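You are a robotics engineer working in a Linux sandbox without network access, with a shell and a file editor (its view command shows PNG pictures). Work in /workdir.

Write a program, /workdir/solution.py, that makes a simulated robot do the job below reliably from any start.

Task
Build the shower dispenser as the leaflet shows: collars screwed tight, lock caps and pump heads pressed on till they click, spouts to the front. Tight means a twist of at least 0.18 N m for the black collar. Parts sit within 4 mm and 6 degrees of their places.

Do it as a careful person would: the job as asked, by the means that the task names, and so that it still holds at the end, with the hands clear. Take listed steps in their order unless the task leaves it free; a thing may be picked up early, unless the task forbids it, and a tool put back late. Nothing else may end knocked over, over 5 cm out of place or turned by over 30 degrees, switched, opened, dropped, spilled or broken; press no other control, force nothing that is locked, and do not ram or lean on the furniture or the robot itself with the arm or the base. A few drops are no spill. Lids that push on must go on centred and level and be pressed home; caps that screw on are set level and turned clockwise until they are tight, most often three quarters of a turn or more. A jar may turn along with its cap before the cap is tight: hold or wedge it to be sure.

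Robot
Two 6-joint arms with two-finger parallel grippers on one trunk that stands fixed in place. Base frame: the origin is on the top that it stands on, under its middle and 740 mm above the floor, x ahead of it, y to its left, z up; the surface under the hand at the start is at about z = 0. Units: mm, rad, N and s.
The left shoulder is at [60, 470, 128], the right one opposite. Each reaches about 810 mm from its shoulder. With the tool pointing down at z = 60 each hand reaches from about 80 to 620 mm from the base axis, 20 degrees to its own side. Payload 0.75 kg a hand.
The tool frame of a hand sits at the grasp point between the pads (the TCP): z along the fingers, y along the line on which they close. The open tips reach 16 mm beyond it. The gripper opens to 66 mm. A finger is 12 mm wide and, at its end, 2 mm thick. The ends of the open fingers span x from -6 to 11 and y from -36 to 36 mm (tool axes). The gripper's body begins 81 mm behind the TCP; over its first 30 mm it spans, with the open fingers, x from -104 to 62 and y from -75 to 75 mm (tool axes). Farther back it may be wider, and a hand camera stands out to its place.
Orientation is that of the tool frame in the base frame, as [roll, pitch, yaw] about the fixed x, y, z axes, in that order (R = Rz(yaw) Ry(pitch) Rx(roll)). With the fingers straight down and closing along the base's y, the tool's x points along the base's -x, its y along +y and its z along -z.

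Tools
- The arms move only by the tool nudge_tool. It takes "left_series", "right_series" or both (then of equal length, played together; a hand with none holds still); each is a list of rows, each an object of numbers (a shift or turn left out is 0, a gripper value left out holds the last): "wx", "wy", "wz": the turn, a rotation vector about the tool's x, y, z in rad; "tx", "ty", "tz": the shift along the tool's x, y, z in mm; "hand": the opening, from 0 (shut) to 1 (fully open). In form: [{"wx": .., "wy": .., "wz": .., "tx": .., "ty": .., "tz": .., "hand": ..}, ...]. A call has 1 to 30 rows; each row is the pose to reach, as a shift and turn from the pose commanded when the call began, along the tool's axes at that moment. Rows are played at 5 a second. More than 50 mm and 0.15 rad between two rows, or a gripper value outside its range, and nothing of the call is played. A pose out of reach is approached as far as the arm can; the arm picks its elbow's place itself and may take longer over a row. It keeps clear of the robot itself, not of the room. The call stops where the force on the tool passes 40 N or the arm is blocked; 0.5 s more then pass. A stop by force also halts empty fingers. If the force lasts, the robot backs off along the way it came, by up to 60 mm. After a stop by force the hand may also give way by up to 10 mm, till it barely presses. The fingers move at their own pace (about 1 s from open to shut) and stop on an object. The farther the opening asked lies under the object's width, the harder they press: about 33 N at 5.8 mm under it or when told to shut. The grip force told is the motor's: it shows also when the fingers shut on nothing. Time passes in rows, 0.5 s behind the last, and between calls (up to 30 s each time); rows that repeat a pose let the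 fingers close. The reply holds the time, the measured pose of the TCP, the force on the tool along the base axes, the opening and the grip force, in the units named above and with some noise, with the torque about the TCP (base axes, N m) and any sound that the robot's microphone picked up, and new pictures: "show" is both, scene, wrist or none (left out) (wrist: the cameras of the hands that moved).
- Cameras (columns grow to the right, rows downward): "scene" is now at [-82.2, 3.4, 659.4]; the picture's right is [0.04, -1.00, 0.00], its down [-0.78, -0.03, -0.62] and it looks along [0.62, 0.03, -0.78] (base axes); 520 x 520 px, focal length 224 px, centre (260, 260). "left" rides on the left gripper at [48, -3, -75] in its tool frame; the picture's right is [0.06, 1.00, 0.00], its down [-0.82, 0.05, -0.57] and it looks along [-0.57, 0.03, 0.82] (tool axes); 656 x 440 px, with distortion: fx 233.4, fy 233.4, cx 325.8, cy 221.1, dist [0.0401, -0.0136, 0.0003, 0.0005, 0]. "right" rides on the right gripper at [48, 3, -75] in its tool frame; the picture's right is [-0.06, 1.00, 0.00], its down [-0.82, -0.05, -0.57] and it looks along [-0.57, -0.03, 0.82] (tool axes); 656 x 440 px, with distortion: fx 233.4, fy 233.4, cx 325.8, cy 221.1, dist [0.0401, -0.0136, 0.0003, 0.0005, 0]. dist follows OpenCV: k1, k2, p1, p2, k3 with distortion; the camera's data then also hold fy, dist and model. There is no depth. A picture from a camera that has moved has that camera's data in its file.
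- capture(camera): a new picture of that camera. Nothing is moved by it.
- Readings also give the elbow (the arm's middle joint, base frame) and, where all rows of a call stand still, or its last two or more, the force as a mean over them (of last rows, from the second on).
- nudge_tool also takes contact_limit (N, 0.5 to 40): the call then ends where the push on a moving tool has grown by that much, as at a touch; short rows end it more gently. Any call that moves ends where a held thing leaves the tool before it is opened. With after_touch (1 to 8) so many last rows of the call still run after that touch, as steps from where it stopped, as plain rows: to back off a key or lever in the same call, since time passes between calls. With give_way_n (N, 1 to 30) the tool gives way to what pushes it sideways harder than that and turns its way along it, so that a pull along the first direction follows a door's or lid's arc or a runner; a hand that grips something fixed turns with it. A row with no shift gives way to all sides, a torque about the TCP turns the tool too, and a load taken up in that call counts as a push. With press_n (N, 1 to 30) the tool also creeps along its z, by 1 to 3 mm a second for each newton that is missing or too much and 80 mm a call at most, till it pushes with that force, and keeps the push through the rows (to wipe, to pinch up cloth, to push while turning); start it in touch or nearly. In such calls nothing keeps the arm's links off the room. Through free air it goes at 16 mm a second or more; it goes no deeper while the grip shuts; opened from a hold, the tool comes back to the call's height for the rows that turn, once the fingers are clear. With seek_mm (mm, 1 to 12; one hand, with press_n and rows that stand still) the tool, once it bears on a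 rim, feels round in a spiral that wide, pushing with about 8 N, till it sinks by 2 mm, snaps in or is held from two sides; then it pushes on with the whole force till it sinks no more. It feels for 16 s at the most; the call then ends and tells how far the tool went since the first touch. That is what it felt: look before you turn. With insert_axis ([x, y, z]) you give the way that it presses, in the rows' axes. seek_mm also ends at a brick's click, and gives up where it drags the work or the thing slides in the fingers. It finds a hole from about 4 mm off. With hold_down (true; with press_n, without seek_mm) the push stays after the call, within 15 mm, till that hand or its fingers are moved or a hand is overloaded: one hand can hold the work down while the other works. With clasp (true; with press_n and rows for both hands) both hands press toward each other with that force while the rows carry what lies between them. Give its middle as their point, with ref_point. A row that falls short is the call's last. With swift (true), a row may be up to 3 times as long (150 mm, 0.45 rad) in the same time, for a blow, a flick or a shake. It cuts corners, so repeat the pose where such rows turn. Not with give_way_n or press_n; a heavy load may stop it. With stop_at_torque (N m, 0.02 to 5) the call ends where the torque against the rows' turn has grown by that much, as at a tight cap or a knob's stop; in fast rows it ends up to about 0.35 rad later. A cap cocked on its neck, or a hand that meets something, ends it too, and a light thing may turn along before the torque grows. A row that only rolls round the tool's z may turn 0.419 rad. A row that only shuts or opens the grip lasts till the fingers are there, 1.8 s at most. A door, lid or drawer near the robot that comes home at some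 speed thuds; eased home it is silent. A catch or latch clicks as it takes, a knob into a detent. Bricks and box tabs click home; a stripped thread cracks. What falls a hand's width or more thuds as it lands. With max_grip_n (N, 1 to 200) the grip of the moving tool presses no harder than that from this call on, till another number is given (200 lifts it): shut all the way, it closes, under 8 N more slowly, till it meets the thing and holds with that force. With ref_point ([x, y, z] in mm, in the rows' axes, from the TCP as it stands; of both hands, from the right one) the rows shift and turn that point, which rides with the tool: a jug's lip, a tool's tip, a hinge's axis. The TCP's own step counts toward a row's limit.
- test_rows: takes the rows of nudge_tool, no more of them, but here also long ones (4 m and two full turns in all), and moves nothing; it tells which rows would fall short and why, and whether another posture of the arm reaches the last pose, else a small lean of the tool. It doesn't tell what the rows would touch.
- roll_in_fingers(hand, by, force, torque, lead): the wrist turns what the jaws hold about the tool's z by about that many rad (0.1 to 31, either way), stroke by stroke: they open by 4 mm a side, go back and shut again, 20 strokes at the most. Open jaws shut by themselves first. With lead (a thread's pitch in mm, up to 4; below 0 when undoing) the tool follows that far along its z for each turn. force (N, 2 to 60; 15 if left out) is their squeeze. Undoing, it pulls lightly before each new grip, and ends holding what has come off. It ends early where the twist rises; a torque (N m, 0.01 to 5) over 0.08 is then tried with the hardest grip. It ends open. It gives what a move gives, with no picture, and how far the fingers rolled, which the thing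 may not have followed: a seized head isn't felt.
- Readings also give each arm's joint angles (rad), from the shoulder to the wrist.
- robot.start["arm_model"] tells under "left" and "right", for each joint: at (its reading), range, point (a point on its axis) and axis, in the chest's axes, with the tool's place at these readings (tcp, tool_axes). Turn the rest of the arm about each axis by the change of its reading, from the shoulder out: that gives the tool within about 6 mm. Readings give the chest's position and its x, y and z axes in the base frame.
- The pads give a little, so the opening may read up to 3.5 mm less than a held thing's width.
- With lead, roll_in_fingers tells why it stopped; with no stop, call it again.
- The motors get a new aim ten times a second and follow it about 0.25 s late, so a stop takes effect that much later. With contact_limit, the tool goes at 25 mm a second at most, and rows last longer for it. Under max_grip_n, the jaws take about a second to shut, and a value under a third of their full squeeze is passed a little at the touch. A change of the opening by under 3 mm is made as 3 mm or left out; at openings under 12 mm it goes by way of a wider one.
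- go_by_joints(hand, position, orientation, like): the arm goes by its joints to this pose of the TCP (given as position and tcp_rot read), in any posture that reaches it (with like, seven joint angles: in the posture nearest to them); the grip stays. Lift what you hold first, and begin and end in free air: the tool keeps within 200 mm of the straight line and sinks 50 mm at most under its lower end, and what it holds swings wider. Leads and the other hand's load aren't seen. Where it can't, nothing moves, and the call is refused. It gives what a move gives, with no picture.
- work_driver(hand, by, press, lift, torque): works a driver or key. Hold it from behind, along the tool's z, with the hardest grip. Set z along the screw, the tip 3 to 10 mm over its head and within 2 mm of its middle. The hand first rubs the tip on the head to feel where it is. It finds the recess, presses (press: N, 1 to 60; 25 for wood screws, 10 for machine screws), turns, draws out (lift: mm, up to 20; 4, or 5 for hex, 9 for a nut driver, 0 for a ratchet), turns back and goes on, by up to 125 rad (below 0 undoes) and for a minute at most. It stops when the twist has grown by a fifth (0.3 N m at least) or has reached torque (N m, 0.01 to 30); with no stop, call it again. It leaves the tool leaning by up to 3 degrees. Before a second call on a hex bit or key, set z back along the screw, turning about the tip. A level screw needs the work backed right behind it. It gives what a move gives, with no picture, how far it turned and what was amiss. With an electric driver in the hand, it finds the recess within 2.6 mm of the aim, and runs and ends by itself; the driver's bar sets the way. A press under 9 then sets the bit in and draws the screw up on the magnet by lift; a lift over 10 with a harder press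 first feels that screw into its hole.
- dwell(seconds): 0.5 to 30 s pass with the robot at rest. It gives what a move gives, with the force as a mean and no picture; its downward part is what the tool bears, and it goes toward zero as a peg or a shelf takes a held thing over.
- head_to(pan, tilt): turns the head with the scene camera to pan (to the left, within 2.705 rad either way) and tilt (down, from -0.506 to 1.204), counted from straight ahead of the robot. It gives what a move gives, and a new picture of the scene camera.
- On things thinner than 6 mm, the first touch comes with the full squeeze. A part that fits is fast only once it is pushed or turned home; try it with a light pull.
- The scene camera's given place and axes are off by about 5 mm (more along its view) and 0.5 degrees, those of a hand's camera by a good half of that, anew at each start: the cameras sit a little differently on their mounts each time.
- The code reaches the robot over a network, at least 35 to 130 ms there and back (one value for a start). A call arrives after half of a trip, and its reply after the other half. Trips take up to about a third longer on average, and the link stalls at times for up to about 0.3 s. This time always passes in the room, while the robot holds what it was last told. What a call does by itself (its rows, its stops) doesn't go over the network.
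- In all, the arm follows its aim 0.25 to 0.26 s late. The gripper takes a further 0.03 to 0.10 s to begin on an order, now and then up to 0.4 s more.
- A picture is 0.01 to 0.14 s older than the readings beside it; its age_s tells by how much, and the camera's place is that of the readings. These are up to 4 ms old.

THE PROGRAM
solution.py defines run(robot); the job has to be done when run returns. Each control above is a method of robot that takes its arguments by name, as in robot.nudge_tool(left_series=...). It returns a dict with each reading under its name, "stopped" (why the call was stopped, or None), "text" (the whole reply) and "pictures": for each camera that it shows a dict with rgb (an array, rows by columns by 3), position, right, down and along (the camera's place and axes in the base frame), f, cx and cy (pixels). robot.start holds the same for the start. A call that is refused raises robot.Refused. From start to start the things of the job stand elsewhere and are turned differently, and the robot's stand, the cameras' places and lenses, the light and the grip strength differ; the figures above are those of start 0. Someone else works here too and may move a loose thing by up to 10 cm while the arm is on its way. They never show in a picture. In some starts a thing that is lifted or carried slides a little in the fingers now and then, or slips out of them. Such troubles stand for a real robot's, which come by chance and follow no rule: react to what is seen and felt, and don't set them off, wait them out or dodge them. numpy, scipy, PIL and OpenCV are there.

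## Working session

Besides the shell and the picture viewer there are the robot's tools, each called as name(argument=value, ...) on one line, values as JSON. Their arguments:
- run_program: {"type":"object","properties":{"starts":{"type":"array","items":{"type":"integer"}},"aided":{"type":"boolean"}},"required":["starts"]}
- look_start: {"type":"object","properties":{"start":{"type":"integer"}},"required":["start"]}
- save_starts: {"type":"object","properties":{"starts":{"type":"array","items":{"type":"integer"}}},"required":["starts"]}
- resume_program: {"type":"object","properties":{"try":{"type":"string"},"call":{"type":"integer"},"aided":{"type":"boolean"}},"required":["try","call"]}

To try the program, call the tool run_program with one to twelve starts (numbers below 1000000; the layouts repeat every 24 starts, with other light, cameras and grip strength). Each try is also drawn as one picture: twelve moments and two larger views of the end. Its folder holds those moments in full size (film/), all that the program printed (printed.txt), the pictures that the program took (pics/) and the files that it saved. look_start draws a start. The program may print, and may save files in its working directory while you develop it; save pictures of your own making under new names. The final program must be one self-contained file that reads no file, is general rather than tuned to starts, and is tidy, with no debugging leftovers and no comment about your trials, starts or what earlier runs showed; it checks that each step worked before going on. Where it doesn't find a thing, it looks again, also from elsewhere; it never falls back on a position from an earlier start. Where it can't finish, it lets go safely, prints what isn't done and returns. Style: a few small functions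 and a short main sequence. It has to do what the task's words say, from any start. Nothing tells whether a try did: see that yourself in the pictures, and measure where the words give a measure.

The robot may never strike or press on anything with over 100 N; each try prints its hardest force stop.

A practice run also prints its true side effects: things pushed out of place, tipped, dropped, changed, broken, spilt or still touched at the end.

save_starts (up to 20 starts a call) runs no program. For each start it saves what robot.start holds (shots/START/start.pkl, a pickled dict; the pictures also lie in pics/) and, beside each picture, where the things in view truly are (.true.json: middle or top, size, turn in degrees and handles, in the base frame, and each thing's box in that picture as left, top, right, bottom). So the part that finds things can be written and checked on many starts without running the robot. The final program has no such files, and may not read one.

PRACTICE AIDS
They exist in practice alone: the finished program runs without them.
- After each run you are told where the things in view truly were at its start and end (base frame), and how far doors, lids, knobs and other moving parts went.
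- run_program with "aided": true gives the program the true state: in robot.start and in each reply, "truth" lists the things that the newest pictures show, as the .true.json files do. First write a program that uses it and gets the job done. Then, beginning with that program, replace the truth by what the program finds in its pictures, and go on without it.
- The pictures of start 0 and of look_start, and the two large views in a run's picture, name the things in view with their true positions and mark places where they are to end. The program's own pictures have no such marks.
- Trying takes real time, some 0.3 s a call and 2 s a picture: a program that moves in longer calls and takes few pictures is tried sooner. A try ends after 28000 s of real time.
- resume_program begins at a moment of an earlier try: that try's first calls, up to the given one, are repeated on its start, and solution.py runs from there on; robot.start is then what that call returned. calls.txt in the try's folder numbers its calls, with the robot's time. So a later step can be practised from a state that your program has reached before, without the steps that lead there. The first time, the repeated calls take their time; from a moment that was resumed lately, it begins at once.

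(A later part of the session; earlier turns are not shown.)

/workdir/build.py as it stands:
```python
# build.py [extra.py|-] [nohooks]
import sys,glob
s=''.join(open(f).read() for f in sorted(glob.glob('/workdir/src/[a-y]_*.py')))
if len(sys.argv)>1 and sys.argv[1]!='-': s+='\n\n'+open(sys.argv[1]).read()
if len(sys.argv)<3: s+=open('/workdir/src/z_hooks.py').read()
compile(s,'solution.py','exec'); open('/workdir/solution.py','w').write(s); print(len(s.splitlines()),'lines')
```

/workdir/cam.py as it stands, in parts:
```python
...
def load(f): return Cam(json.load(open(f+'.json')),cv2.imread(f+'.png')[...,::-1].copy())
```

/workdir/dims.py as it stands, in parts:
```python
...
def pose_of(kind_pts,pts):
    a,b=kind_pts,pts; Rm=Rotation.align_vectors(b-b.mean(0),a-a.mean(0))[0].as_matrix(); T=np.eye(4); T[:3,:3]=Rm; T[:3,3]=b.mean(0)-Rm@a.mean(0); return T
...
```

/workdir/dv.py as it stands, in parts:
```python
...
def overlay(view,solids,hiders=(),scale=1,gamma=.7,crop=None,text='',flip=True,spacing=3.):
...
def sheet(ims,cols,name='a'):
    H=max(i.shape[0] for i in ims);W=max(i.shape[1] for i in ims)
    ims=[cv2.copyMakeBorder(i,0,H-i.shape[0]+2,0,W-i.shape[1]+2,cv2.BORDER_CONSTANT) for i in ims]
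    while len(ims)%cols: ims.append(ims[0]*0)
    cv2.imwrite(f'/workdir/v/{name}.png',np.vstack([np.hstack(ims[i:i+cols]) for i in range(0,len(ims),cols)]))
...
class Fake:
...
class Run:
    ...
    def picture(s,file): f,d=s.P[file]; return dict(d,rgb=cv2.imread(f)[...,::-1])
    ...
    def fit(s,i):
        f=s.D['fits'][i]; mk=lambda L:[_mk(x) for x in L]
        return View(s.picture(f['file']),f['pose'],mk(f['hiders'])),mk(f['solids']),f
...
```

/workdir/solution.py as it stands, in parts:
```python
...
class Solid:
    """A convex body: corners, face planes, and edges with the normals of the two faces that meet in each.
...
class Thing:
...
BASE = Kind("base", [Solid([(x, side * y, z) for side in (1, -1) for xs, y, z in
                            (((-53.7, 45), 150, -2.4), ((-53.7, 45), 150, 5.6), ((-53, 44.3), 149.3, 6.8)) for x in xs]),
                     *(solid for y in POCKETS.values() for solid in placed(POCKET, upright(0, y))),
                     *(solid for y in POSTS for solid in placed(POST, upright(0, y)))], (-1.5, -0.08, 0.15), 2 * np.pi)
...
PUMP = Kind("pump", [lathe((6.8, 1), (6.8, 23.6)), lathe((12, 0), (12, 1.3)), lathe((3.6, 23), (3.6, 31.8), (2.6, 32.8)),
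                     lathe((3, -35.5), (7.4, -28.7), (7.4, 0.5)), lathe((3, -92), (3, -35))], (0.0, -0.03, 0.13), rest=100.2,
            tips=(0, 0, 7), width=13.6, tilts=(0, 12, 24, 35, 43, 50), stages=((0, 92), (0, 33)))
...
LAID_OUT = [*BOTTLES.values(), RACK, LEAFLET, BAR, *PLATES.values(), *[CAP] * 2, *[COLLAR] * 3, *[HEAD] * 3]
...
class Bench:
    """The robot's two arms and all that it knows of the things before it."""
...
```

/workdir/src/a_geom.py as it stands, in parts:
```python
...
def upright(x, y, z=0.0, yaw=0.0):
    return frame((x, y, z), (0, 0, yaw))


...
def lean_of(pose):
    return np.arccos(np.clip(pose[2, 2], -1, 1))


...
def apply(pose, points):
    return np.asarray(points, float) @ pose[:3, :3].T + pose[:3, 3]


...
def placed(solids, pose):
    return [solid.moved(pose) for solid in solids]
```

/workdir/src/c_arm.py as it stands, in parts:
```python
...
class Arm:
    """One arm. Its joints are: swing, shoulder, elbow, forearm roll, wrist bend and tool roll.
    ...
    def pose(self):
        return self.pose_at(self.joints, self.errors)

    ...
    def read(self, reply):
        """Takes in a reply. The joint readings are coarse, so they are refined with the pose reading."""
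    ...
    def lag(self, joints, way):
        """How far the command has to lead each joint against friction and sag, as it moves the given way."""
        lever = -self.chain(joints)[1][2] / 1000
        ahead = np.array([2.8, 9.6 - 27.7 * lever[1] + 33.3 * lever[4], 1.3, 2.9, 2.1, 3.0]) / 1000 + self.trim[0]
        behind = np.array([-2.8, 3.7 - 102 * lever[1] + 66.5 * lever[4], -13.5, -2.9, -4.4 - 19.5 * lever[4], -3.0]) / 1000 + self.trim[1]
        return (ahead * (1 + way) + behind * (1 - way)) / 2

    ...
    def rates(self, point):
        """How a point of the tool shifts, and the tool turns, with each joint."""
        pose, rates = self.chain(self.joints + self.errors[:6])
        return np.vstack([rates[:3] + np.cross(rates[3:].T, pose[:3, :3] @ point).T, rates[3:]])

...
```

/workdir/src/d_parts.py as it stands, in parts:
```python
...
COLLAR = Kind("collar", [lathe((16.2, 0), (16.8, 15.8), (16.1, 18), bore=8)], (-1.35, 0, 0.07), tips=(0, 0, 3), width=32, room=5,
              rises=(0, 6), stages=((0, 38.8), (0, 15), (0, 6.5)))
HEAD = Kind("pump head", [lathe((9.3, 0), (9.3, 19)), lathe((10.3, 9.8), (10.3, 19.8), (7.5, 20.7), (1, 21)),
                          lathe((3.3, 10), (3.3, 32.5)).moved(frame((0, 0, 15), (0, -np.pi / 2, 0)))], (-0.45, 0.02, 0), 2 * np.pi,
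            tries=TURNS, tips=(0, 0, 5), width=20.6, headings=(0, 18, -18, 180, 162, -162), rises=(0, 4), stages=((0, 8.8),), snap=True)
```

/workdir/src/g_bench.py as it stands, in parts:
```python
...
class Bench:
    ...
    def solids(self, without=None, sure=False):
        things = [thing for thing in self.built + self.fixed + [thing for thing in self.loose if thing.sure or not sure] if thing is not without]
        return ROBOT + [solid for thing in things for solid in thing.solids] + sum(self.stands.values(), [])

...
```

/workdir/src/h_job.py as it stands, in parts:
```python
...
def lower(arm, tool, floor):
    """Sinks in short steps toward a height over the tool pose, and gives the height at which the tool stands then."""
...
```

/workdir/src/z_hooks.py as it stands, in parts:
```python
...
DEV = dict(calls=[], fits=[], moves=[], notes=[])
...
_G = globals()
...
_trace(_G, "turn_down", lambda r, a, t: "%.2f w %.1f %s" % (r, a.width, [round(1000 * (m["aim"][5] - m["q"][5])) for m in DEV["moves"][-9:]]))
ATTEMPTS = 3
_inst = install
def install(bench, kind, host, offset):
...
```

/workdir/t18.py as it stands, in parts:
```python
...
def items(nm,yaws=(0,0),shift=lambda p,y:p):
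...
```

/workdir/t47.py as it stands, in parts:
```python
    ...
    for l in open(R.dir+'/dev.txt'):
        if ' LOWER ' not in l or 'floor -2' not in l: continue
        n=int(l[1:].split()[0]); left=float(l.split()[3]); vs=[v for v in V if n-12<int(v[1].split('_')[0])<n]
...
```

```bash
cd /workdir && for s in 2 5 13; do n=$(grep -m1 "TAKE pump head" runs/015_start$s/dev.txt | sed 's/^\[\([0-9]*\).*/\1/'); echo == $s; ./lg 015_start$s "LOWER|PRESS|TAKE pump head [lr]|INSPECT" $n 99999 30 130 | sed -e 's/off (/(/' -e 's/floor -2//' -e 's/F \[.*//'; done; ./lg 015_start1 "fit" 1521 1556 50 130 | grep -v register | awk '!/in_hand/ || (++k%2==1)'
```

```text
== 2
[955 1705] TAKE pump head right tilt 12 cost 0.8 w 19.4
[971 1731] LOWER 3.5  (0.9 1.2 3.5 | 0.5 -0.4 -0.0) 
[974 1735] PRESS True (-2.6 0.2 -0.1 | 0.4 1.0 -0.2) 6:3.7 11:2.7 15:-0.1
[979 1742] INSPECT pump head (-1.5 80.2 136.3 | -0.2 -0.4 -0.4)
[994 1784] TAKE pump head right tilt 0 cost 0.4 w 19.4
[1003 1802] LOWER 9.1  (1.6 1.1 9.1 | 0.6 -0.8 -0.0) 
[1007 1807] PRESS True (-2.6 -0.9 -0.6 | 0.0 0.5 -0.1) 6:9.3 11:9.4 15:2.8 19:-0.6
[1012 1814] INSPECT pump head (0.4 0.1 137.1 | -0.1 0.1 -2.1)
[1027 1849] TAKE pump head right tilt 12 cost 2.3 w 19.4
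[1041 1876] LOWER -0.7  (1.5 -0.0 -0.7 | -0.2 -0.3 -0.1) 
[1041 1876] PRESS True (1.5 -0.0 -0.7 | -0.2 -0.3 -0.1) 
[1046 1884] INSPECT pump head (-0.5 -81.0 135.7 | 0.3 -0.2 -1.1)
== 5
[1029 1827] TAKE pump head right tilt 12 cost 1.8 w 19.2
[1043 1850] LOWER -1.2  (0.8 0.5 -1.2 | 0.1 -0.2 0.0) 
[1043 1850] PRESS True (0.8 0.5 -1.2 | 0.1 -0.2 0.0) 
[1048 1857] INSPECT pump head (-1.2 -80.0 134.9 | 0.0 -0.4 -1.9)
== 13
[885 1562] TAKE pump head right tilt 12 cost 3.5 w 18.9
[902 1591] LOWER 6.0  (-1.1 -0.4 6.0 | 0.5 -0.0 0.2) 
[905 1594] PRESS True (-4.3 -1.0 -0.1 | 0.4 1.4 -0.1) 6:5.5 11:3.4 15:-0.1
[910 1601] INSPECT pump head (-0.5 81.4 136.4 | 0.1 -0.5 -1.0)
[927 1637] TAKE pump head right tilt 0 cost 0.6 w 19.5
[939 1659] LOWER 9.9  (0.5 0.5 9.9 | 0.8 -0.5 0.0) 
[944 1665] PRESS True (-3.1 -1.9 -5.2 | -0.8 1.2 -0.0) 6:9.9 11:9.6 15:9.1 19:6.3 23:-5.2
[949 1672] INSPECT pump head (-0.4 1.5 135.6 | -0.2 -0.6 -3.6)
[962 1713] TAKE pump head right tilt 0 cost 1.0 w 19.1
[977 1739] LOWER 8.8  (0.6 0.6 8.8 | 0.9 -0.5 -0.1) 
[982 1745] PRESS True (-1.5 -0.8 -1.9 | -1.0 1.1 0.0) 6:8.5 11:8.4 15:8.1 19:8.2 23:-1.9
[987 1752] INSPECT pump head (-0.5 -79.9 135.2 | -0.2 -0.0 -1.6)
[1521 2339]    fit 810 in_hand<take 1521_left [-0.11  0.02  1.59 -0.01 -0.06  1.3 ] m 0.67 n 138 f 1.00
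[1524 2348]    fit 812 in_hand<line_up 1524_left [-0.9   0.01  0.51  0.01  0.09 -0.16] m 0.44 n 136 f 1.00
[1524 2348]    fit 815 seat<line_up 1524_left [ 0.01  0.33 -0.02 -0.   -0.    0.  ] m 0.70 n 67 f 1.00
[1529 2354]    fit 816 in_hand<line_up 1529_left [-0.09  0.04  0.2   0.    0.1   0.19] m 0.70 n 142 f 1.00
[1529 2354]    fit 819 seat<line_up 1529_left [ 0.16  0.15 -0.02 -0.    0.   -0.  ] m 0.75 n 63 f 1.00
[1534 2360]    fit 820 in_hand<line_up 1534_left [ 0.01 -0.   -0.05 -0.    0.05  0.07] m 0.68 n 142 f 1.00
[1534 2360]    fit 823 seat<line_up 1534_left [ 0.03  0.13 -0.02 -0.    0.   -0.  ] m 0.76 n 71 f 1.00
[1543 2372]    fit 824 in_hand<line_up 1543_left [ 1.45 -0.15  1.33  0.    0.24  3.89] m 0.34 n 114 f 1.00
[1543 2372]    fit 827 seat<line_up 1543_left [-0.34  0.19 -0.01 -0.    0.   -0.  ] m 0.72 n 61 f 1.00
[1548 2378]    fit 828 in_hand<line_up 1548_left [-0.68  0.    0.74 -0.01  0.02  0.28] m 0.44 n 118 f 1.00
[1548 2378]    fit 831 seat<line_up 1548_left [-0.03  0.07 -0.01 -0.    0.   -0.  ] m 0.64 n 78 f 1.00
```

```bash
cd /workdir && export OMP_NUM_THREADS=1; cat > sh.py <<'E'
# sh.py RUN scale cropw croph cols fit...   (a+b overlays two fits of one view)
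from dv import *
a=sys.argv[1:]; sc=float(a[1]); crop=(int(a[2]),int(a[3])) if int(a[2]) else None; ims=[]; RS={}
for x in a[5:]:
    run=a[0]
    if ':' in x: st,x=x.split(':'); run=a[0].split('_')[0]+'_start'+st
    R=RS.get(run) or RS.setdefault(run,Run(run)); S=[]
    for i in x.split('+'): v,s,f=R.fit(int(i)); S+=placed(s,f['move']); v0=v if len(S)==len(s) else v0
    ims.append(overlay(v0,S,scale=sc,crop=crop,text='%s %s m%.2f'%(x,f['file'],f['match']),flip='scene' not in f['file'],spacing=4))
sheet(ims,int(a[4]))
E
grep -E "in_hand<line_up|seat<" runs/015_start1/dev.txt | awk '{n=substr($1,2)+0; if(n>=1521&&n<=1570) printf "%s:%s:%s ", n,$4,substr($5,1,2)}'
```

```text
1524:812:in 1524:813:in 1524:815:se 1529:816:in 1529:817:in 1529:819:se 1534:820:in 1534:821:in 1534:823:se 1543:824:in 1543:825:in 1543:827:se 1548:828:in 1548:829:in 1548:831:se 1562:832:in 1562:833:in 1562:835:se 1565:836:in 1565:837:in 1565:839:se 
```

```bash
cd /workdir && export OMP_NUM_THREADS=1; cat > t55.py <<'E'
# truth of the held part relative to its host at each line-up look, and the outcome
from dv import *
from dims import pose_of
import re
name,kind=sys.argv[1:3]; K={'head':(HEAD,(-11.3,0,10.5),'tube',(0,0,-29.6),24),'collar':(COLLAR,(0,0,9),'tube',(0,0,-29.6),-6)}[kind]
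for s in sys.argv[3:]:
    R=Run(f'{name}_start{s}'); L=open(R.dir+'/dev.txt').read().splitlines(); F=R.D['fits']; last=None
    for l in L:
        w=l.split()
        if 'seat<line_up' in l: last=int(w[3])
        if ' LINE_UP ' in l: lu=l; 
        if ' LOWER ' in l and kind in lu:
            f=F[last]; T=R.rep[f['file']]['truth']; js=[j for j in range(last-5,last) if F[j]['file']==f['file'] and F[j]['who'].startswith('in_hand')]
            g=F[js[1]] if F[js[1]]['match']>F[js[0]]['match']+.08 else F[js[0]]
            P=pose_of(K[0].solids[0].points,apply(g['move'],g['solids'][0][0].astype(float))); G=f['move']@f['pivot']
            est=apply(P,K[1])-G[:3,3]; c=apply(P,K[1])
            a=min([t for t in T if kind in t['name']],key=lambda t:norm(np.array(t['centre'])-c)); b=[t for t in T if K[2] in t['name'] and norm(np.array(t['centre'][:2])-G[:2,3])<25]
            if not b: continue
            tr=np.array(a['centre'])-np.array(b[0]['centre'])-(0,0,82.4-b[0]['centre'][2]+29.6+K[4]); eye=f['pose'][:3,3]-c
            print(s,f['file'],'z',lu.split(' z ')[1][:4],'est-true',np.round(est-tr,1),'sight',np.round(eye[:2]/eye[2],1),'m %.2f %.2f'%(g['match'],f['match']),'left',w[3])
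E
python3 t55.py 015 head 1 2 5 13 | awk '$1!=1 || NR<3'; python3 t55.py 015 collar 1 2 5 13 19| head -60 | cut -c1-110
```

```text
1 1534_left z 13.3 est-true [-1.2  2.1  1.7] sight [-0.5  0.2] m 0.68 0.76 left 9.6
1 1548_left z 13.3 est-true [  0.6   0.2 -10.4] sight [-0.6  0.3] m 0.44 0.64 left -3.6
2 963_right z 13.3 est-true [ 1.1  0.8 -0.4] sight [-0.6 -0.2] m 0.44 0.70 left 3.5
2 999_right z 13.3 est-true [-0.9  0.1  1.7] sight [-0.5 -0.2] m 0.51 0.66 left 9.1
2 1034_right z 13.3 est-true [ 0.  -0.9 -0.4] sight [-0.1  0.1] m 0.66 0.79 left -0.7
5 1037_right z 13.3 est-true [ 0.4  0.6 -1.3] sight [-0.1 -0.1] m 0.62 0.82 left -1.2
13 898_right z 13.3 est-true [-1.5  0.2  0.2] sight [-0.7 -0.3] m 0.65 0.75 left 6.0
13 935_right z 13.3 est-true [-1.9  0.2  0.9] sight [-0.6 -0.2] m 0.64 0.75 left 9.9
13 973_right z 13.3 est-true [-0.1  0.5  0.3] sight [-0.5 -0.2] m 0.67 0.65 left 8.8
1 564_left z 43.3 est-true [ 0.9 -1.6 -3.2] sight [-0.7  1.1] m 0.85 0.79 left 19.4
1 573_left z 19.5 est-true [-0.3  0.3 -0.4] sight [-0.7  1.1] m 0.73 0.65 left 14.7
1 581_left z 19.5 est-true [ 1.1 -0.3 -1.2] sight [-0.7  1.1] m 0.80 0.62 left 8.9
1 586_left z 11.0 est-true [ 0.4  0.4 -0.2] sight [-0.7  1.1] m 0.81 0.85 left 4.2
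1 600_left z 11.0 est-true [ 0.5 -1.9 -1.8] sight [-0.7  1.1] m 0.66 0.81 left 3.9
1 615_left z 11.0 est-true [ 0.8  0.2 -1.6] sight [-0.9  1.4] m 0.75 0.62 left 11.3
1 632_left z 11.0 est-true [ 0.4 -0.2 -0.6] sight [-0.9  1.5] m 0.82 0.90 left -1.2
1 748_right z 43.3 est-true [ 0.3  0.4 -0.6] sight [-0.6 -1.1] m 0.81 0.78 left 17.5
1 756_right z 19.5 est-true [0.2 0.3 0.1] sight [-0.6 -1.1] m 0.73 0.62 left 15.1
1 767_right z 19.5 est-true [ 0.2  0.6 -0.6] sight [-0.6 -1.1] m 0.77 0.57 left 8.6
1 773_right z 11.0 est-true [ 0.5  0.1 -0.2] sight [-0.6 -1.1] m 0.80 0.66 left 4.9
1 796_right z 11.0 est-true [ 0.3 -0.3 -1.2] sight [-0.7 -1.1] m 0.79 0.58 left 16.8
1 819_right z 11.0 est-true [ 0.8  0.4 -1.5] sight [-0.7 -1.1] m 0.71 0.54 left 15.9
1 842_right z 11.0 est-true [ 0.9  0.7 -1.5] sight [-0.7 -1.1] m 0.79 0.62 left 16.1
1 865_right z 11.0 est-true [ 1.3  0.6 -0.5] sight [-0.7 -1.2] m 0.72 0.59 left 16.0
1 888_right z 11.0 est-true [ 1.  -0.  -1.7] sight [-0.7 -1.2] m 0.76 0.60 left 15.7
1 911_right z 11.0 est-true [ 1.2  0.7 -0.5] sight [-0.8 -1.3] m 0.69 0.59 left 15.8
1 934_right z 11.0 est-true [ 1.2  0.3 -2. ] sight [-0.8 -1.3] m 0.74 0.60 left 15.8
1 934_right z 8.5  est-true [ 1.2  0.3 -2. ] sight [-0.8 -1.3] m 0.74 0.60 left -1.1
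1 982_right z 43.3 est-true [ 0.6  1.8 -1.1] sight [-0.7 -1.1] m 0.79 0.82 left 18.1
1 991_right z 19.5 est-true [ 1.1  1.6 -1.3] sight [-0.6 -1.1] m 0.80 0.58 left 14.0
1 1007_right z 11.0 est-true [ 1.3  1.3 -1.1] sight [-0.6 -1.1] m 0.77 0.79 left -1.8
1 1127_right z 43.3 est-true [-0.   0.1  0.6] sight [-0.5 -0.7] m 0.85 0.93 left 18.9
1 1134_right z 19.5 est-true [ 0.2  0.4 -0. ] sight [-0.5 -0.7] m 0.80 0.63 left 15.5
1 1142_right z 19.5 est-true [ 0.1  0.3 -0. ] sight [-0.5 -0.7] m 0.83 0.70 left 12.1
1 1148_right z 11.0 est-true [-0.4  0.8 -0. ] sight [-0.4 -0.7] m 0.74 0.95 left 4.3
1 1171_right z 11.0 est-true [ 0.3  0.8 -0.7] sight [-0.5 -0.9] m 0.74 0.67 left 16.5
1 1194_right z 11.0 est-true [ 0.   0.2 -0.3] sight [-0.6 -0.9] m 0.73 0.65 left 17.2
1 1217_right z 11.0 est-true [-0.   0.  -0.2] sight [-0.6 -1. ] m 0.77 0.64 left 16.9
1 1240_right z 11.0 est-true [ 0.2  0.6 -0.5] sight [-0.7 -1.1] m 0.76 0.72 left 16.4
1 1263_right z 11.0 est-true [ 0.6  0.7 -0.1] sight [-0.7 -1.1] m 0.80 0.63 left 16.8
1 1286_right z 11.0 est-true [ 1.2  1.4 -0.6] sight [-0.8 -1.2] m 0.75 0.60 left 16.4
1 1309_right z 11.0 est-true [ 1.4  1.9 -0.8] sight [-0.8 -1.2] m 0.77 0.58 left 16.4
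1 1309_right z 8.5  est-true [ 1.4  1.9 -0.8] sight [-0.8 -1.2] m 0.77 0.58 left -0.7
1 1350_right z 43.3 est-true [ 0.5  0.  -1.7] sight [-0.3 -0.5] m 0.73 0.84 left 19.8
1 1355_right z 19.5 est-true [ 0.6  0.6 -0.6] sight [-0.3 -0.5] m 0.72 0.87 left 15.3
1 1361_right z 19.5 est-true [-0.3  0.4 -0.1] sight [-0.3 -0.5] m 0.76 0.71 left 15.4
1 1372_right z 19.5 est-true [ 0.   0.5 -0.3] sight [-0.3 -0.5] m 0.73 0.59 left 15.1
1 1383_right z 19.5 est-true [-0.2 -0.4 -0.5] sight [-0.3 -0.5] m 0.77 0.67 left 15.6
1 1394_right z 19.5 est-true [-0.3  0.6 -0.7] sight [-0.3 -0.5] m 0.75 0.58 left 11.6
1 1396_right z 11.0 est-true [ 0.1 -0.2 -0.2] sight [-0.3 -0.5] m 0.72 0.91 left 4.6
1 1407_right z 11.0 est-true [-0.2  0.3 -0.8] sight [-0.4 -0.5] m 0.76 0.75 left 0.3
2 580_right z 43.3 est-true [ 0.5  0.5 -0.3] sight [-0.4 -0.3] m 0.73 0.98 left 19.3
2 586_right z 19.5 est-true [-0.1  0.3 -0.1] sight [-0.4 -0.3] m 0.62 0.64 left 10.7
2 588_right z 11.0 est-true [-0.2 -0.3 -0.6] sight [-0.4 -0.3] m 0.61 0.79 left -0.5
2 709_right z 43.3 est-true [ 1.1  0.6 -1.6] sight [-0.6 -0.5] m 0.74 0.97 left 18.7
2 718_right z 19.5 est-true [ 0.7  0.5 -1.3] sight [-0.6 -0.5] m 0.70 0.81 left 11.2
2 725_right z 11.0 est-true [ 0.7  0.8 -0.8] sight [-0.6 -0.5] m 0.70 0.85 left -1.3
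2 837_right z 43.3 est-true [-0.   0.6 -1.6] sight [-0.7 -0.4] m 0.69 0.95 left 19.8
2 851_right z 19.5 est-true [ 0.2 -0.2 -0.3] sight [-0.7 -0.4] m 0.68 0.59 left 10.1
2 854_right z 11.0 est-true [-0.2  0.2  0.2] sight [-0.7 -0.4] m 0.72 0.77 left -1.0
5 620_right z 43.3 est-true [-0.2  1.5 -0.9] sight [-0.4 -1.2] m 0.78 0.75 left 19.1
5 629_right z 19.5 est-true [ 0.2  0.6 -0.9] sight [-0.4 -1.2] m 0.77 0.70 left 8.1
5 634_right z 11.0 est-true [-0.3 -0.4 -0.8] sight [-0.4 -1.2] m 0.80 0.97 left -1.3
5 757_right z 43.3 est-true [ 0.2  0.3 -0.5] sight [-0.5 -0.7] m 0.78 0.91 left 19.3
5 765_right z 19.5 est-true [-0.   0.  -1.1] sight [-0.5 -0.7] m 0.72 0.53 left 14.6
5 776_right z 19.5 est-true [0.5 0.1 0.5] sight [-0.5 -0.7] m 0.71 0.49 left 11.1
5 784_right z 11.0 est-true [-0.9  0.3 -0.1] sight [-0.5 -0.7] m 0.69 0.83 left 2.9
5 897_right z 43.3 est-true [0.6 0.4 0.5] sight [-0.2 -0.5] m 0.75 1.00 left 20.0
5 905_right z 19.5 est-true [ 0.4  1.  -0.2] sight [-0.2 -0.5] m 0.74 0.79 left 12.0
```

```bash
cd /workdir && export OMP_NUM_THREADS=1; ./lg 015_start1 "LINE_UP|LOWER|HEARD|TAKE" 730 800 50 150 | sed -e 's/off (/(/'; python3 - <<'E'
import pickle,numpy as np
D=pickle.load(open('runs/015_start1/dev.pkl','rb'))
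for i in range(765,800):
    n,k,r=D['calls'][i-1]
    if r['pictures']: print(i,[(t['name'][:6],t['centre']) for t in r['truth'] if abs(t['centre'][1]-50)<10 and abs(t['centre'][0]-334)<10 and t['name'][:4] in('dip ','blac','oran')])
E
grep -E "in_hand<line_up|seat<" runs/015_start1/dev.txt | awk '{n=substr($1,2)+0; if(n>=765&&n<=800) printf "%s:%s:%s ", n,$4,substr($5,1,2)}'
```

```text
[737 1274] TAKE collar right tilt 24 cost 2.5 w 31.0
[751 1296] LINE_UP collar z 43.3 bias [0. 0. 0.] miss (-0.2 -0.4 1.1 | -0.3 -0.3 -0.1)
[755 1302] LOWER 17.5 floor 19.5 (-0.5 -0.2 17.5 | 0.1 0.1 0.2) F [0.8, 1.9, 4.1]
[760 1308] LINE_UP collar z 19.5 bias [0. 0. 0.] miss (-0.2 0.3 0.7 | 0.0 0.1 0.0)
[762 1311] LOWER 15.1 floor 11.0 (0.1 -1.2 15.1 | 0.3 -0.4 0.1) F [-3.1, -6.1, -1.2]
[771 1322] LINE_UP collar z 19.5 bias [0. 0. 0.] miss (-0.3 -0.6 -2.0 | -0.3 -0.0 -0.1)
[772 1324] LOWER 8.6 floor 11.0 (0.6 0.8 8.6 | -0.8 0.1 0.1) F [-5.4, -10.0, -2.4]
[777 1329] LINE_UP collar z 11.0 bias [0. 0. 0.] miss (-0.0 0.4 0.7 | 0.2 -0.3 0.2)
[779 1333] LOWER 4.9 floor -2 (0.8 1.1 4.9 | 0.6 -0.5 -0.0) F [2.6, 5.5, 16.5]
[800 1357] LINE_UP collar z 11.0 bias [ 0.92  1.52 -1.57] miss (0.6 -0.0 5.7 | 0.5 -0.2 0.3)
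767 [('orange', [334.0, 50.0, 59.0]), ('dip tu', [333.0, 49.0, 83.0]), ('black ', [333.0, 49.0, 134.0])]
773 [('orange', [334.0, 50.0, 59.0]), ('dip tu', [333.0, 49.0, 83.0]), ('black ', [333.0, 49.0, 124.0])]
781 [('orange', [334.0, 50.0, 59.0]), ('dip tu', [333.0, 50.0, 83.0]), ('black ', [334.0, 51.0, 131.0])]
786 [('orange', [335.0, 51.0, 59.0]), ('dip tu', [335.0, 52.0, 82.0]), ('black ', [335.0, 53.0, 130.0])]
791 [('orange', [335.0, 51.0, 59.0]), ('dip tu', [335.0, 53.0, 82.0]), ('black ', [336.0, 54.0, 130.0])]
796 [('orange', [335.0, 51.0, 59.0]), ('dip tu', [335.0, 53.0, 83.0]), ('black ', [336.0, 55.0, 131.0])]
767:427:in 767:428:in 767:430:se 773:431:in 773:432:in 773:434:se 781:435:in 781:436:in 781:438:se 786:439:in 786:440:in 786:442:se 791:443:in 791:444:in 791:446:se 796:447:in 796:448:in 796:450:se 
```

```bash
cd /workdir && export OMP_NUM_THREADS=1; cp -r src src_015; cat > t56.py <<'E'
# course of each lower(): offsets from the aim line after each call
from dv import *
import re
name,kind,zz=sys.argv[1:4]
for s in sys.argv[4:]:
    D=pickle.load(open(f'runs/{name}_start{s}/dev.pkl','rb')); L=open(f'runs/{name}_start{s}/dev.txt').read().splitlines(); A={x:Arm(Fake(D['start']),x) for x in('left','right')}; c=0
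    for l in L:
        if ' LINE_UP ' in l and 'TROUBLE' not in l: lu=l
        if ' LOWER ' in l and kind in lu and ' z '+zz in lu:
            n0,n1=(int(x.split()[0][1:]) for x in(lu,l)); off=np.array(re.search(r'off \((.*?)\|',l)[1].split(),float); m=[m for m in D['moves'] if m['n']<=n1][-1]; a=A[m['side']]; a.errors=m['errors']; P=[]
            for n in range(n0,n1+1): r=D['calls'][n-1][2]; a.read(r); P.append((a.pose[:3,3],r[a.side+'_force'][2]))
            u=P[0][0]-a.shoulder; Rz=upright(0,0,0,-np.arctan2(u[1],u[0]))[:3,:3]; c+=1
            if abs(P[0][0][2]-P[-1][0][2]+off[2]-float(zz))<3: print(s,n0,a.side[0],'r%d t%d'%(norm(u[:2]),57.3*(np.pi-lean_of(a.pose))),' '.join('(%.1f %.1f %.1f F%d)'%(*(Rz@(p-P[-1][0]+off)),f) for p,f in P))
E
python3 t56.py 015 collar 19.5 1 2 5 13 19 | cut -c1-150 | head -34
```

```text
1 574 l r434 t24 (-0.2 -0.0 18.7 F-1) (1.3 0.1 14.7 F3) (1.9 -0.0 14.7 F11)
1 581 l r434 t23 (0.3 -0.1 19.8 F0) (0.7 -0.1 14.7 F4) (-0.2 -0.4 8.9 F3)
1 760 r r575 t24 (0.1 0.3 20.2 F-3) (1.3 0.4 15.2 F0) (-1.0 -0.6 15.1 F-1)
1 771 r r574 t22 (-0.6 0.1 17.5 F-1) (1.0 -0.2 8.6 F-2)
1 992 r r576 t24 (-0.2 0.1 19.6 F-3) (0.8 -0.6 14.1 F3) (1.4 -0.3 14.0 F5)
1 1134 r r508 t12 (0.4 -0.0 20.0 F-3) (1.6 0.4 15.3 F1) (1.8 0.2 15.5 F11)
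1 1146 r r509 t11 (0.3 0.1 21.3 F3) (0.5 -0.5 12.1 F4)
1 1357 r r508 t0 (0.0 0.1 18.5 F-1) (1.7 -0.5 15.2 F0) (0.3 0.2 15.3 F6)
1 1365 r r508 t1 (0.9 -0.0 21.8 F0) (1.9 0.4 15.7 F3) (1.1 0.5 15.4 F6)
1 1376 r r507 t1 (0.6 0.3 21.0 F1) (-0.5 0.3 15.0 F-1) (-0.1 0.2 15.1 F2)
1 1387 r r509 t0 (1.5 0.2 20.7 F1) (1.0 0.2 15.2 F6) (0.0 0.0 15.6 F5)
1 1394 r r507 t0 (-0.0 0.0 19.2 F-1) (0.2 0.5 11.6 F1)
2 586 r r438 t0 (0.1 0.1 18.9 F1) (0.0 0.1 10.7 F4)
2 722 r r378 t11 (-0.1 0.9 20.5 F-2) (0.4 0.7 14.5 F4) (-0.1 0.1 11.2 F4)
2 851 r r325 t12 (-0.0 -0.2 20.6 F0) (0.5 0.5 13.3 F0) (0.6 0.5 10.1 F3)
5 631 r r533 t24 (-0.3 0.3 20.0 F-2) (0.9 0.7 12.8 F0) (0.1 -0.8 8.1 F1)
5 767 r r460 t13 (0.0 0.1 19.5 F-3) (0.5 -0.2 14.8 F4) (1.8 -0.6 14.6 F10)
5 777 r r461 t10 (-0.3 -0.1 19.5 F-1) (0.1 -0.9 11.1 F2)
5 909 r r386 t0 (-0.1 -0.2 21.4 F-2) (0.3 0.4 12.0 F-1)
13 516 r r578 t12 (-0.3 0.4 18.5 F-3) (0.2 -0.8 14.1 F-3) (0.3 0.5 11.5 F2)
13 649 r r507 t1 (-0.2 -0.0 19.5 F0) (1.1 -0.0 12.2 F0)
13 771 r r441 t1 (-0.1 0.4 19.1 F-4) (1.0 -0.8 15.9 F4) (0.9 -0.2 14.6 F10) (0.4 -0.2 14.7 F7)
13 783 r r441 t3 (0.1 -0.4 19.7 F1) (0.7 0.1 12.0 F0)
19 549 l r426 t33 (-0.0 0.1 19.5 F0) (0.6 -0.5 15.7 F6) (1.6 -0.7 15.5 F7)
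19 558 l r426 t34 (0.1 -0.1 19.5 F0) (1.3 -1.1 15.1 F3) (3.0 -0.5 14.7 F11)
19 566 l r426 t33 (-0.1 -0.4 19.0 F0) (1.2 0.8 14.8 F3) (2.4 0.2 13.8 F9) (1.0 0.1 13.9 F7)
19 726 l r427 t34 (-0.1 -0.1 19.7 F4) (0.9 0.5 14.5 F6) (0.2 -0.9 10.8 F4)
```

```bash
cd /workdir && export OMP_NUM_THREADS=1; cat > t57.py <<'E'
from dv import *
rows=[]
for s in (1,2,3,5,8,13,14,19):
    D=pickle.load(open(f'runs/015_start{s}/dev.pkl','rb')); L=open(f'runs/015_start{s}/dev.txt').read().splitlines(); A={x:Arm(Fake(D['start']),x) for x in('left','right')}
    for l in L:
        if ' LINE_UP ' in l and 'TROUBLE' not in l:
            n=int(l.split()[0][1:]); ms=[m for m in D['moves'] if m['n']<=n]; m=ms[-1]; a=A[m['side']]; a.errors=m['errors']
            a.read(D['calls'][n-1][2]); q0,p0=a.joints,a.pose[:3,3]; J=a.rates((0,0,0))[:3]; a.read(D['calls'][n][2]); dq=a.joints-q0
            u=p0-a.shoulder; Rz=upright(0,0,0,-np.arctan2(u[1],u[0]))[:3,:3]; C=Rz@J*dq
            lo,hi=a.lag(q0,-np.ones(6)),a.lag(q0,np.ones(6)); st=((m['aim']-q0)-(hi+lo)/2)/((hi-lo)/2)
            rows.append(np.r_[C[2].sum(),C[0,[1,2,4]],C[1,[0,3]],st[[2,4]],1000*dq[[2,4]]])
R=np.array(rows); F=R[R[:,0]<-6.3]; print(len(R),len(F)); print('dz, radial by sh/el/wr, lateral by swing/fr, state el/wr, dq el/wr'); print(F.mean(0),F.std(0),sep='\n')
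for j,c in((6,2),(7,3)):
  for lo,hi in((-9,-1),(-1,-.6),(-.6,0),(0,.6),(.6,1),(1,9)):
    k=(F[:,j]>lo)&(F[:,j]<=hi)
    if k.any(): print('elbow' if j==6 else 'wrist',lo,hi,k.sum(),'radial %.2f sd %.2f'%(F[k,c].mean(),F[k,c].std()))
E
python3 t57.py
```

```text
287 170
dz, radial by sh/el/wr, lateral by swing/fr, state el/wr, dq el/wr
[-8.11  0.19 -0.43  0.48 -0.01  0.02  0.18 -0.07  2.31 -2.62]
[1.56 0.87 0.78 0.92 0.43 0.61 0.63 1.41 4.25 5.05]
elbow -9 -1 3 radial 0.37 sd 1.26
elbow -1 -0.6 5 radial 0.11 sd 0.74
elbow -0.6 0 59 radial -0.23 sd 0.56
elbow 0 0.6 73 radial -0.25 sd 0.54
elbow 0.6 1 12 radial -1.06 sd 0.56
elbow 1 9 18 radial -1.65 sd 0.84
wrist -9 -1 47 radial 1.42 sd 0.63
wrist -1 -0.6 18 radial 0.78 sd 0.61
wrist -0.6 0 28 radial 0.43 sd 0.58
wrist 0 0.6 24 radial 0.30 sd 0.61
wrist 0.6 1 15 radial -0.08 sd 0.54
wrist 1 9 38 radial -0.44 sd 0.59
```

```bash
cd /workdir && export OMP_NUM_THREADS=1 OPENBLAS_NUM_THREADS=1; python3 - <<'E'
f='src/z_hooks.py'; s=open(f).read()
s=s.replace('ATTEMPTS = 3\n','''ALLK = [BASE, PUMP, *LAID_OUT]
def snap(b):
    things = b.built + b.fixed + b.loose
    return copy.deepcopy(dict(things=[(t.kind.name, t.pose, t.source, t.sure, t.stack and [things.index(u) for u in t.stack]) for t in things], n=(len(b.built), len(b.fixed)), surveys=b.surveys,
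        stands={k.name: [s.points for s in v] for k, v in b.stands.items()},
        arms=[dict({k: getattr(a, k) for k in ("errors", "mount", "way", "trim", "held", "aim", "lost")}, load=things.index(a.load) if a.load else None) for a in b.arms]))
def unsnap(robot, d):
    b = Bench(robot); K = {k.name: k for k in ALLK}; things = [Thing(K[n], p, s, u) for n, p, s, u, _ in d["things"]]; stacks = {}
    for t, x in zip(things, d["things"]):
        if x[4]: t.stack = stacks.setdefault(tuple(x[4]), [things[i] for i in x[4]])
    i, j = d["n"]; b.built, b.fixed, b.loose, b.surveys = things[:i], things[i:i + j], things[i + j:], d["surveys"]
    b.stands = {K[k]: [Solid(p) for p in v] for k, v in d["stands"].items()}
    for a, x in zip(b.arms, d["arms"]):
        a.__dict__.update(x); a.load = None if x["load"] is None else things[x["load"]]; a.read(robot.start)
    return b
DEV["snaps"] = []
def _snapped(name):
    f = _G[name]
    def g(b, *a, **k):
        DEV["snaps"].append((len(DEV["calls"]), name, snap(b))); return f(b, *a, **k)
    _G[name] = g
for _n in ("put", "install", "screw"): _snapped(_n)
ATTEMPTS = 3
''')
open(f,'w').write(s)
E
cp src/z_hooks.py src_015/; python3 build.py; cp solution.py sol015.py
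cat > replay.py <<'E'
# replay.py SOLUTION RUN: runs a solution on the recorded replies; writes rep/RUN/dev.pkl (with snapshots)
import sys,os,pickle
from dv import Run
sol,name=sys.argv[1:3]; R=Run(name); src=open(sol).read(); os.makedirs('rep/'+name,exist_ok=True); os.chdir('rep/'+name)
def full(r): return dict(r,pictures={c:R.picture(p['file']) for c,p in r['pictures'].items()})
class Rob:
    start=full(R.D['start']); i=0
    class Refused(Exception): pass
    def __getattr__(s,n):
        def call(**k):
            m,k0,r=R.D['calls'][Rob.i]; Rob.i+=1
            assert m==n and k.keys()==k0.keys(),(Rob.i,m,n)
            return full(r)
        return call
import types; M=types.ModuleType('sol'); sys.modules['sol']=M; exec(compile(src,sol,'exec'),M.__dict__); M.run(Rob()); print(name,Rob.i,len(R.D['calls']))
E
(python3 replay.py sol015.py 015_start1 > rep1.log 2>&1 &) ; (python3 replay.py sol015.py 015_start13 > rep13.log 2>&1 &); sleep 5; ./lg 015_start19 "LINE_UP|LOWER|HEARD|TAKE|INSPECT" 535 873 70 130 | sed -e 's/off (/(/' | grep -v LINE_UP | cut -c1-100 | tail -32
```

```text
1332 lines
[541 1030] LOWER 20.0 floor 19.5 (-0.7 -0.3 20.0 | 0.1 -0.2 -0.3) F [0.9, 0.5, 2.9]
[551 1042] LOWER 15.5 floor 11.0 (0.4 -1.7 15.5 | -0.3 -0.6 -0.4) F [0.4, 0.1, 7.7]
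[560 1054] LOWER 14.7 floor 11.0 (1.5 -2.7 14.7 | -0.8 -0.4 0.1) F [-0.8, -1.1, 11.0]
[569 1065] LOWER 13.9 floor 11.0 (0.7 -0.7 13.9 | -0.3 -0.5 0.1) F [2.5, 0.5, 7.2]
[580 1079] LOWER 3.6 floor -2 (2.1 -1.1 3.6 | -0.6 -0.6 0.0) F [2.2, 0.3, 15.3]
[588 1090] LOWER 10.4 floor -2 (0.3 -0.6 10.4 | -0.4 -0.5 -0.1) F [-4.8, 5.4, 17.7]
[603 1108] LOWER 4.7 floor -2 (1.7 -2.5 4.7 | -0.6 -0.9 -0.4) F [0.7, 1.4, 14.3]
[622 1131] LOWER 6.1 floor -2 (0.1 0.5 6.1 | -0.2 -0.5 -0.4) F [0.2, 0.8, 14.4]
[634 1146] LOWER 5.0 floor -2 (1.3 -1.0 5.0 | -0.6 -0.6 -0.0) F [-0.9, 0.7, 12.5]
[645 1160] LOWER 5.4 floor -2 (1.0 -0.9 5.4 | -0.1 -0.5 -0.0) F [2.6, 0.2, 13.6]
[668 1188] LOWER 5.0 floor -2 (2.7 -1.6 5.0 | -0.7 -0.6 0.0) F [1.5, -2.0, 16.3]
[685 1208] LOWER 5.2 floor -2 (1.8 -0.7 5.2 | -0.4 -0.5 0.1) F [-0.6, 0.2, 13.6]
[695 1229] LOWER 0.3 floor -2 (-0.8 0.7 0.3 | -0.3 0.7 0.2) F [-1.2, 12.0, 5.2]
[709 1256] TAKE collar left tilt 35 cost 5.5 w 30.7
[725 1282] LOWER 20.1 floor 19.5 (0.2 -0.3 20.1 | 0.1 0.1 0.2) F [0.2, -1.5, 4.0]
[728 1287] LOWER 10.8 floor 11.0 (-0.6 -0.7 10.8 | -0.1 -0.0 0.0) F [1.3, -1.6, 4.0]
[733 1294] LOWER 4.4 floor -2 (1.2 -2.3 4.4 | -0.7 -0.7 0.1) F [0.2, -1.0, 16.4]
[744 1307] LOWER 5.7 floor -2 (0.9 -0.6 5.7 | -0.4 -0.7 -0.1) F [-1.2, 3.8, 14.0]
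[767 1335] LOWER 12.5 floor -2 (0.2 -0.1 12.5 | -0.3 -0.3 0.2) F [-4.5, 7.1, 16.2]
[783 1354] LOWER 10.7 floor -2 (1.9 -1.9 10.7 | -0.6 -0.6 0.2) F [0.9, -0.4, 10.3]
[807 1383] LOWER 10.5 floor -2 (2.1 -2.1 10.5 | -0.9 -0.8 0.2) F [4.3, -6.3, 6.8]
[810 1386] HEARD pop
[830 1411] LOWER 9.3 floor -2 (1.4 -2.2 9.3 | -0.9 -0.6 0.1) F [5.4, -7.9, 11.8]
[851 1436] LOWER 4.8 floor -2 (2.5 -2.3 4.8 | -0.9 -0.8 0.1) F [6.5, -9.2, 10.1]
[866 1455] LOWER 2.5 floor -2 (2.2 -2.2 2.5 | -0.9 -0.9 -0.1) F [4.5, -5.2, 14.6]
[871 1462] INSPECT TROUBLE the collar is not seen in its place
[873 1466] TAKE TROUBLE the collar is not where it was seen
```

```bash
cd /workdir && ./lg 015_start3 "LOWER|HEARD|TAKE|INSPECT|TURN|PRESS" 330 640 70 130 | sed -e 's/off (/(/' | cut -c1-110 | grep -v -E "LOWER.*floor (19|37)"; ./lg 015_start4 "fit|TAKE" 335 346 12 140
```

```text
[331 673] HEARD snap
[331 673] LOWER 0.9 floor -2 (-0.3 0.4 0.9 | 0.2 -0.0 0.0) F [3.3, 3.4, 8.7]
[331 673] PRESS True (-0.3 0.4 0.9 | 0.2 -0.0 0.0) 
[336 680] INSPECT lock cap (-0.3 -127.2 96.2 | -0.0 -0.1 -60.0)
[347 703] TAKE pump right tilt 43 cost 7.9 w 12.4
[376 748] LOWER 0.9 floor -2 (0.1 0.7 0.9 | 0.4 -0.0 -0.1) F [2.5, 4.9, 11.9]
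[381 755] INSPECT pump (-1.7 80.3 112.8 | -0.5 -0.1 30.0)
[390 777] TAKE pump right tilt 24 cost 3.6 w 12.4
[422 826] LOWER 0.5 floor -2 (0.3 0.7 0.5 | 0.4 -0.2 0.3) F [3.7, 5.4, 14.7]
[427 833] INSPECT pump (-0.7 1.1 111.9 | -0.3 -0.1 29.8)
[436 854] TAKE pump right tilt 12 cost 2.6 w 12.4
[468 903] LOWER 0.2 floor -2 (-0.9 -0.6 0.2 | 0.2 0.0 -0.1) F [2.5, 5.6, 4.6]
[473 910] INSPECT pump (-1.5 -80.2 112.4 | -0.4 -0.1 29.4)
[481 928] TAKE collar right tilt 35 cost 7.2 w 31.6
[507 969] LOWER 8.3 floor 11.0 (0.4 0.2 8.3 | -0.7 0.3 0.0) F [-7.1, -14.2, -2.4]
[517 983] LOWER 5.1 floor -2 (-0.3 -1.1 5.1 | 0.7 -0.2 -0.1) F [8.0, 17.2, 7.4]
[531 1002] LOWER 5.4 floor -2 (0.1 0.4 5.4 | 0.4 -0.3 0.1) F [1.9, 4.6, 11.0]
[542 1016] LOWER 5.2 floor -2 (0.4 -0.1 5.2 | 0.5 0.2 -0.2) F [3.9, 9.5, 4.1]
[560 1040] LOWER 4.9 floor -2 (-0.4 -0.4 4.9 | 0.4 -0.0 -0.0) F [7.1, 18.1, 5.9]
[578 1063] LOWER 10.9 floor -2 (-0.4 0.0 10.9 | 0.3 -0.3 0.1) F [7.0, 19.8, 3.2]
[599 1090] LOWER 11.8 floor -2 (0.4 0.8 11.8 | 0.5 -0.1 -0.1) F [5.8, 16.0, 7.5]
[613 1108] HEARD pop
[622 1120] LOWER 13.1 floor -2 (1.3 0.6 13.1 | 0.8 -0.7 -0.3) F [13.9, 29.1, 4.3]
[342 695]    fit 205 in_hand<take 342_right [ 0.71  0.02 -0.35  0.   -0.2   0.04] m 0.95 n 518 f 1.00
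[342 695]    fit 206 in_hand<take 342_right [ 0.73  0.02 -0.35  0.   -0.2   0.04] m 0.95 n 519 f 1.00
[342 695] TAKE lock bar right tilt 24 cost 6.0 w 41.4
[345 703]    fit 207 in_hand<line_up 345_right [ 0.09  0.   -0.1  -0.01  0.02  0.02] m 0.94 n 518 f 1.00
[345 703]    fit 208 in_hand<line_up 345_right [ 0.1   0.   -0.1  -0.01  0.03  0.02] m 0.94 n 518 f 1.00
[345 703]    fit 209 register<seat 345_right [-0.82 -1.48 -0.5   0.06 -0.1  -0.01] m 0.00 n 13 f 1.00
[345 703]    fit 210 register<seat 345_right [-0.11  7.15 -0.33 -1.04 -0.19  0.17] m 0.22 n 27 f 1.00
```

```bash
cd /workdir && export OMP_NUM_THREADS=1; for s in 1 2 5 13 14 19; do n=$(grep -m1 "TAKE lock bar" runs/015_start$s/dev.txt); echo "$s $n" | cut -c1-70; n=$(echo $n | sed 's/^\[\([0-9]*\).*/\1/'); ./lg 015_start$s "register|seat<" $n $((n+14)) 4 | awk '{printf "%s:%s m%s n%s; ", $4,substr($5,1,3),$(NF-4),$(NF-2)}'; echo; done; python3 sh.py 015_start4 0.8 0 0 2 209+207 14:$(grep -B2 -m1 "LINE_UP TROUBLE" runs/015_start14/dev.txt | head -1 | awk '{print $4}')
```

```text
1 [329 628] TAKE lock bar left tilt 0 cost 4.2 w 41.6
202:reg m0.91 n156; 203:sea m0.92 n12; 206:reg m0.90 n179; 207:sea m0.00 n0; 
2 [360 761] TAKE lock bar right tilt 12 cost 4.5 w 41.5
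188:reg m0.86 n154; 189:sea m0.00 n0; 192:reg m0.83 n162; 193:sea m0.00 n0; 
5 [386 760] TAKE lock bar left tilt 12 cost 3.9 w 41.4
207:reg m0.90 n121; 208:sea m0.00 n0; 211:reg m0.86 n177; 212:sea m0.00 n0; 
13 [282 578] TAKE lock bar left tilt 12 cost 5.4 w 41.6
162:reg m0.89 n152; 163:sea m0.00 n0; 166:reg m0.89 n156; 167:sea m0.00 n0; 
14 [315 640] TAKE lock bar right tilt 24 cost 5.8 w 41.5
158:reg m0.00 n18; 159:reg m0.12 n113; 
19 [274 562] TAKE lock bar left tilt 0 cost 3.6 w 41.5
175:reg m0.88 n173; 176:sea m0.67 n12; 179:reg m0.94 n156; 180:sea m0.67 n12; 
```

View /workdir/v/a.png

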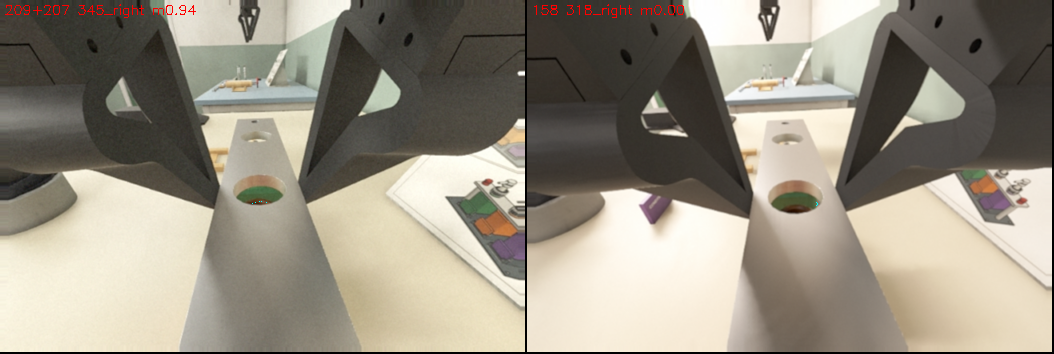

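```bash
cd /workdir && export OMP_NUM_THREADS=1; cat rep1.log rep13.log; tail -qn1 rep/*/dev.txt | cut -c1-80; cat > t58.py <<'E'
from dv import *
ims=[]
for s,n in((1,214),(13,244),(14,277),(19,332),(13,915),(5,1010)):
    R=Run('015_start%d'%s); f=[k for k in R.P if k.startswith('%03d_'%n)][0]; im=R.picture(f)['rgb'][::-1,::-1,::-1]; ims.append(cv2.resize(im,None,fx=.6,fy=.6,interpolation=cv2.INTER_AREA))
    print(s,f,R.rep[f][f.split('_')[1]+'_position'],[(t['name'][:8],t['centre'][:2]) for t in R.rep[f]['truth'] if 'purple name' in t['name'] or 'cap' in t['name']])
sheet(ims,3)
E
python3 t58.py; ./lg 015_start1 SURVEY 0 100 1 600; ./lg 015_start19 SURVEY 0 400 2 600;  ./lg 015_start13 SURVEY 0 1000 4 600
```

```text
[216 450]    fit 128 survey<g 216_scene [ 4.42 -1.63 -0.08 -0.01 -0.    0.11] m 
[246 500]    fit 145 survey<g 246_scene [-5.11 -2.34 -0.69 -0.   -0.    0.16] m 
1 214_left [315.7, 373.9, 90.5] [('purple n', [319.0, 350.0])]
13 244_left [314.4, 233.3, 90.3] [('purple n', [319.0, 250.0])]
14 277_right [465.8, -7.5, 90.3] [('purple n', [319.0, 150.0])]
19 332_right [217.9, -54.0, 67.8] [('purple n', [299.0, -30.0])]
13 915_right [226.8, -393.1, 63.9] [('purple n', [198.0, 8.0])]
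5 1010_left [152.5, 170.7, 61.7] [('purple n', [200.0, -130.0])]
[5 12] SURVEY base 329 44; pump rack 429 -258; leaflet 571 45; green bottle 558 402; orange bottle 465 190; purple bottle 393 414; pump 430 -202; pump 429 -258; pump 429 -314; lock bar 233 335; green name plate 313 281; orange name plate 300 397; purple name plate 314 369; lock cap 160 44; lock cap 217 -38; collar 195 -145; collar 366 -242; collar 337 -349; pump head 134 -58; pump head 145 -293; pump head 220 -230;
[5 12] SURVEY base 328 54; pump rack 430 -246; leaflet 561 -14; green bottle 475 62; orange bottle 478 -52; purple bottle 523 434; pump 431 -190; pump 430 -246; pump 428 -302; lock bar 231 344; green name plate 311 292; orange name plate 308 413; purple name plate 315 374; lock cap 217 -53; lock cap 239 26; collar 273 -144; collar 320 -365; collar 330 -235; pump head 203 -177; pump head 202 -330; pump head 254 -251;
[335 678] SURVEY base 328 54; pump rack 430 -246; leaflet 557 -17; pump 431 -190; pump 430 -246; pump 428 -302; lock cap 150 -85; collar 316 -364; collar 329 -234; collar 270 -143; pump head 200 -175; pump head 199 -327; pump head 246 -255;
[5 11] SURVEY base 336 -40; pump rack 433 -342; leaflet 571 -91; green bottle 455 414; orange bottle 68 170; purple bottle 424 145; pump 434 -286; pump 433 -342; pump 432 -398; lock bar 243 253; green name plate 323 186; orange name plate 311 319; purple name plate 324 241; lock cap 171 -110; lock cap 196 -70; collar 342 -471; collar 336 -370; collar 344 -292; pump head 224 -384; pump head 168 -275; pump head 260 -282;
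[246 500] SURVEY base 336 -40; pump rack 433 -342; leaflet 571 -91; pump 434 -286; pump 433 -342; pump 432 -398; lock bar 244 254; purple name plate 326 265; lock cap 171 -110; lock cap 196 -70; collar 340 -471; collar 342 -292; collar 334 -370; pump head 164 -272; pump head 222 -385; pump head 261 -283;
[951 1681] SURVEY base 336 -40; pump rack 429 -346; leaflet 571 -91; purple name plate 196 19; pump head 163 -271;
```

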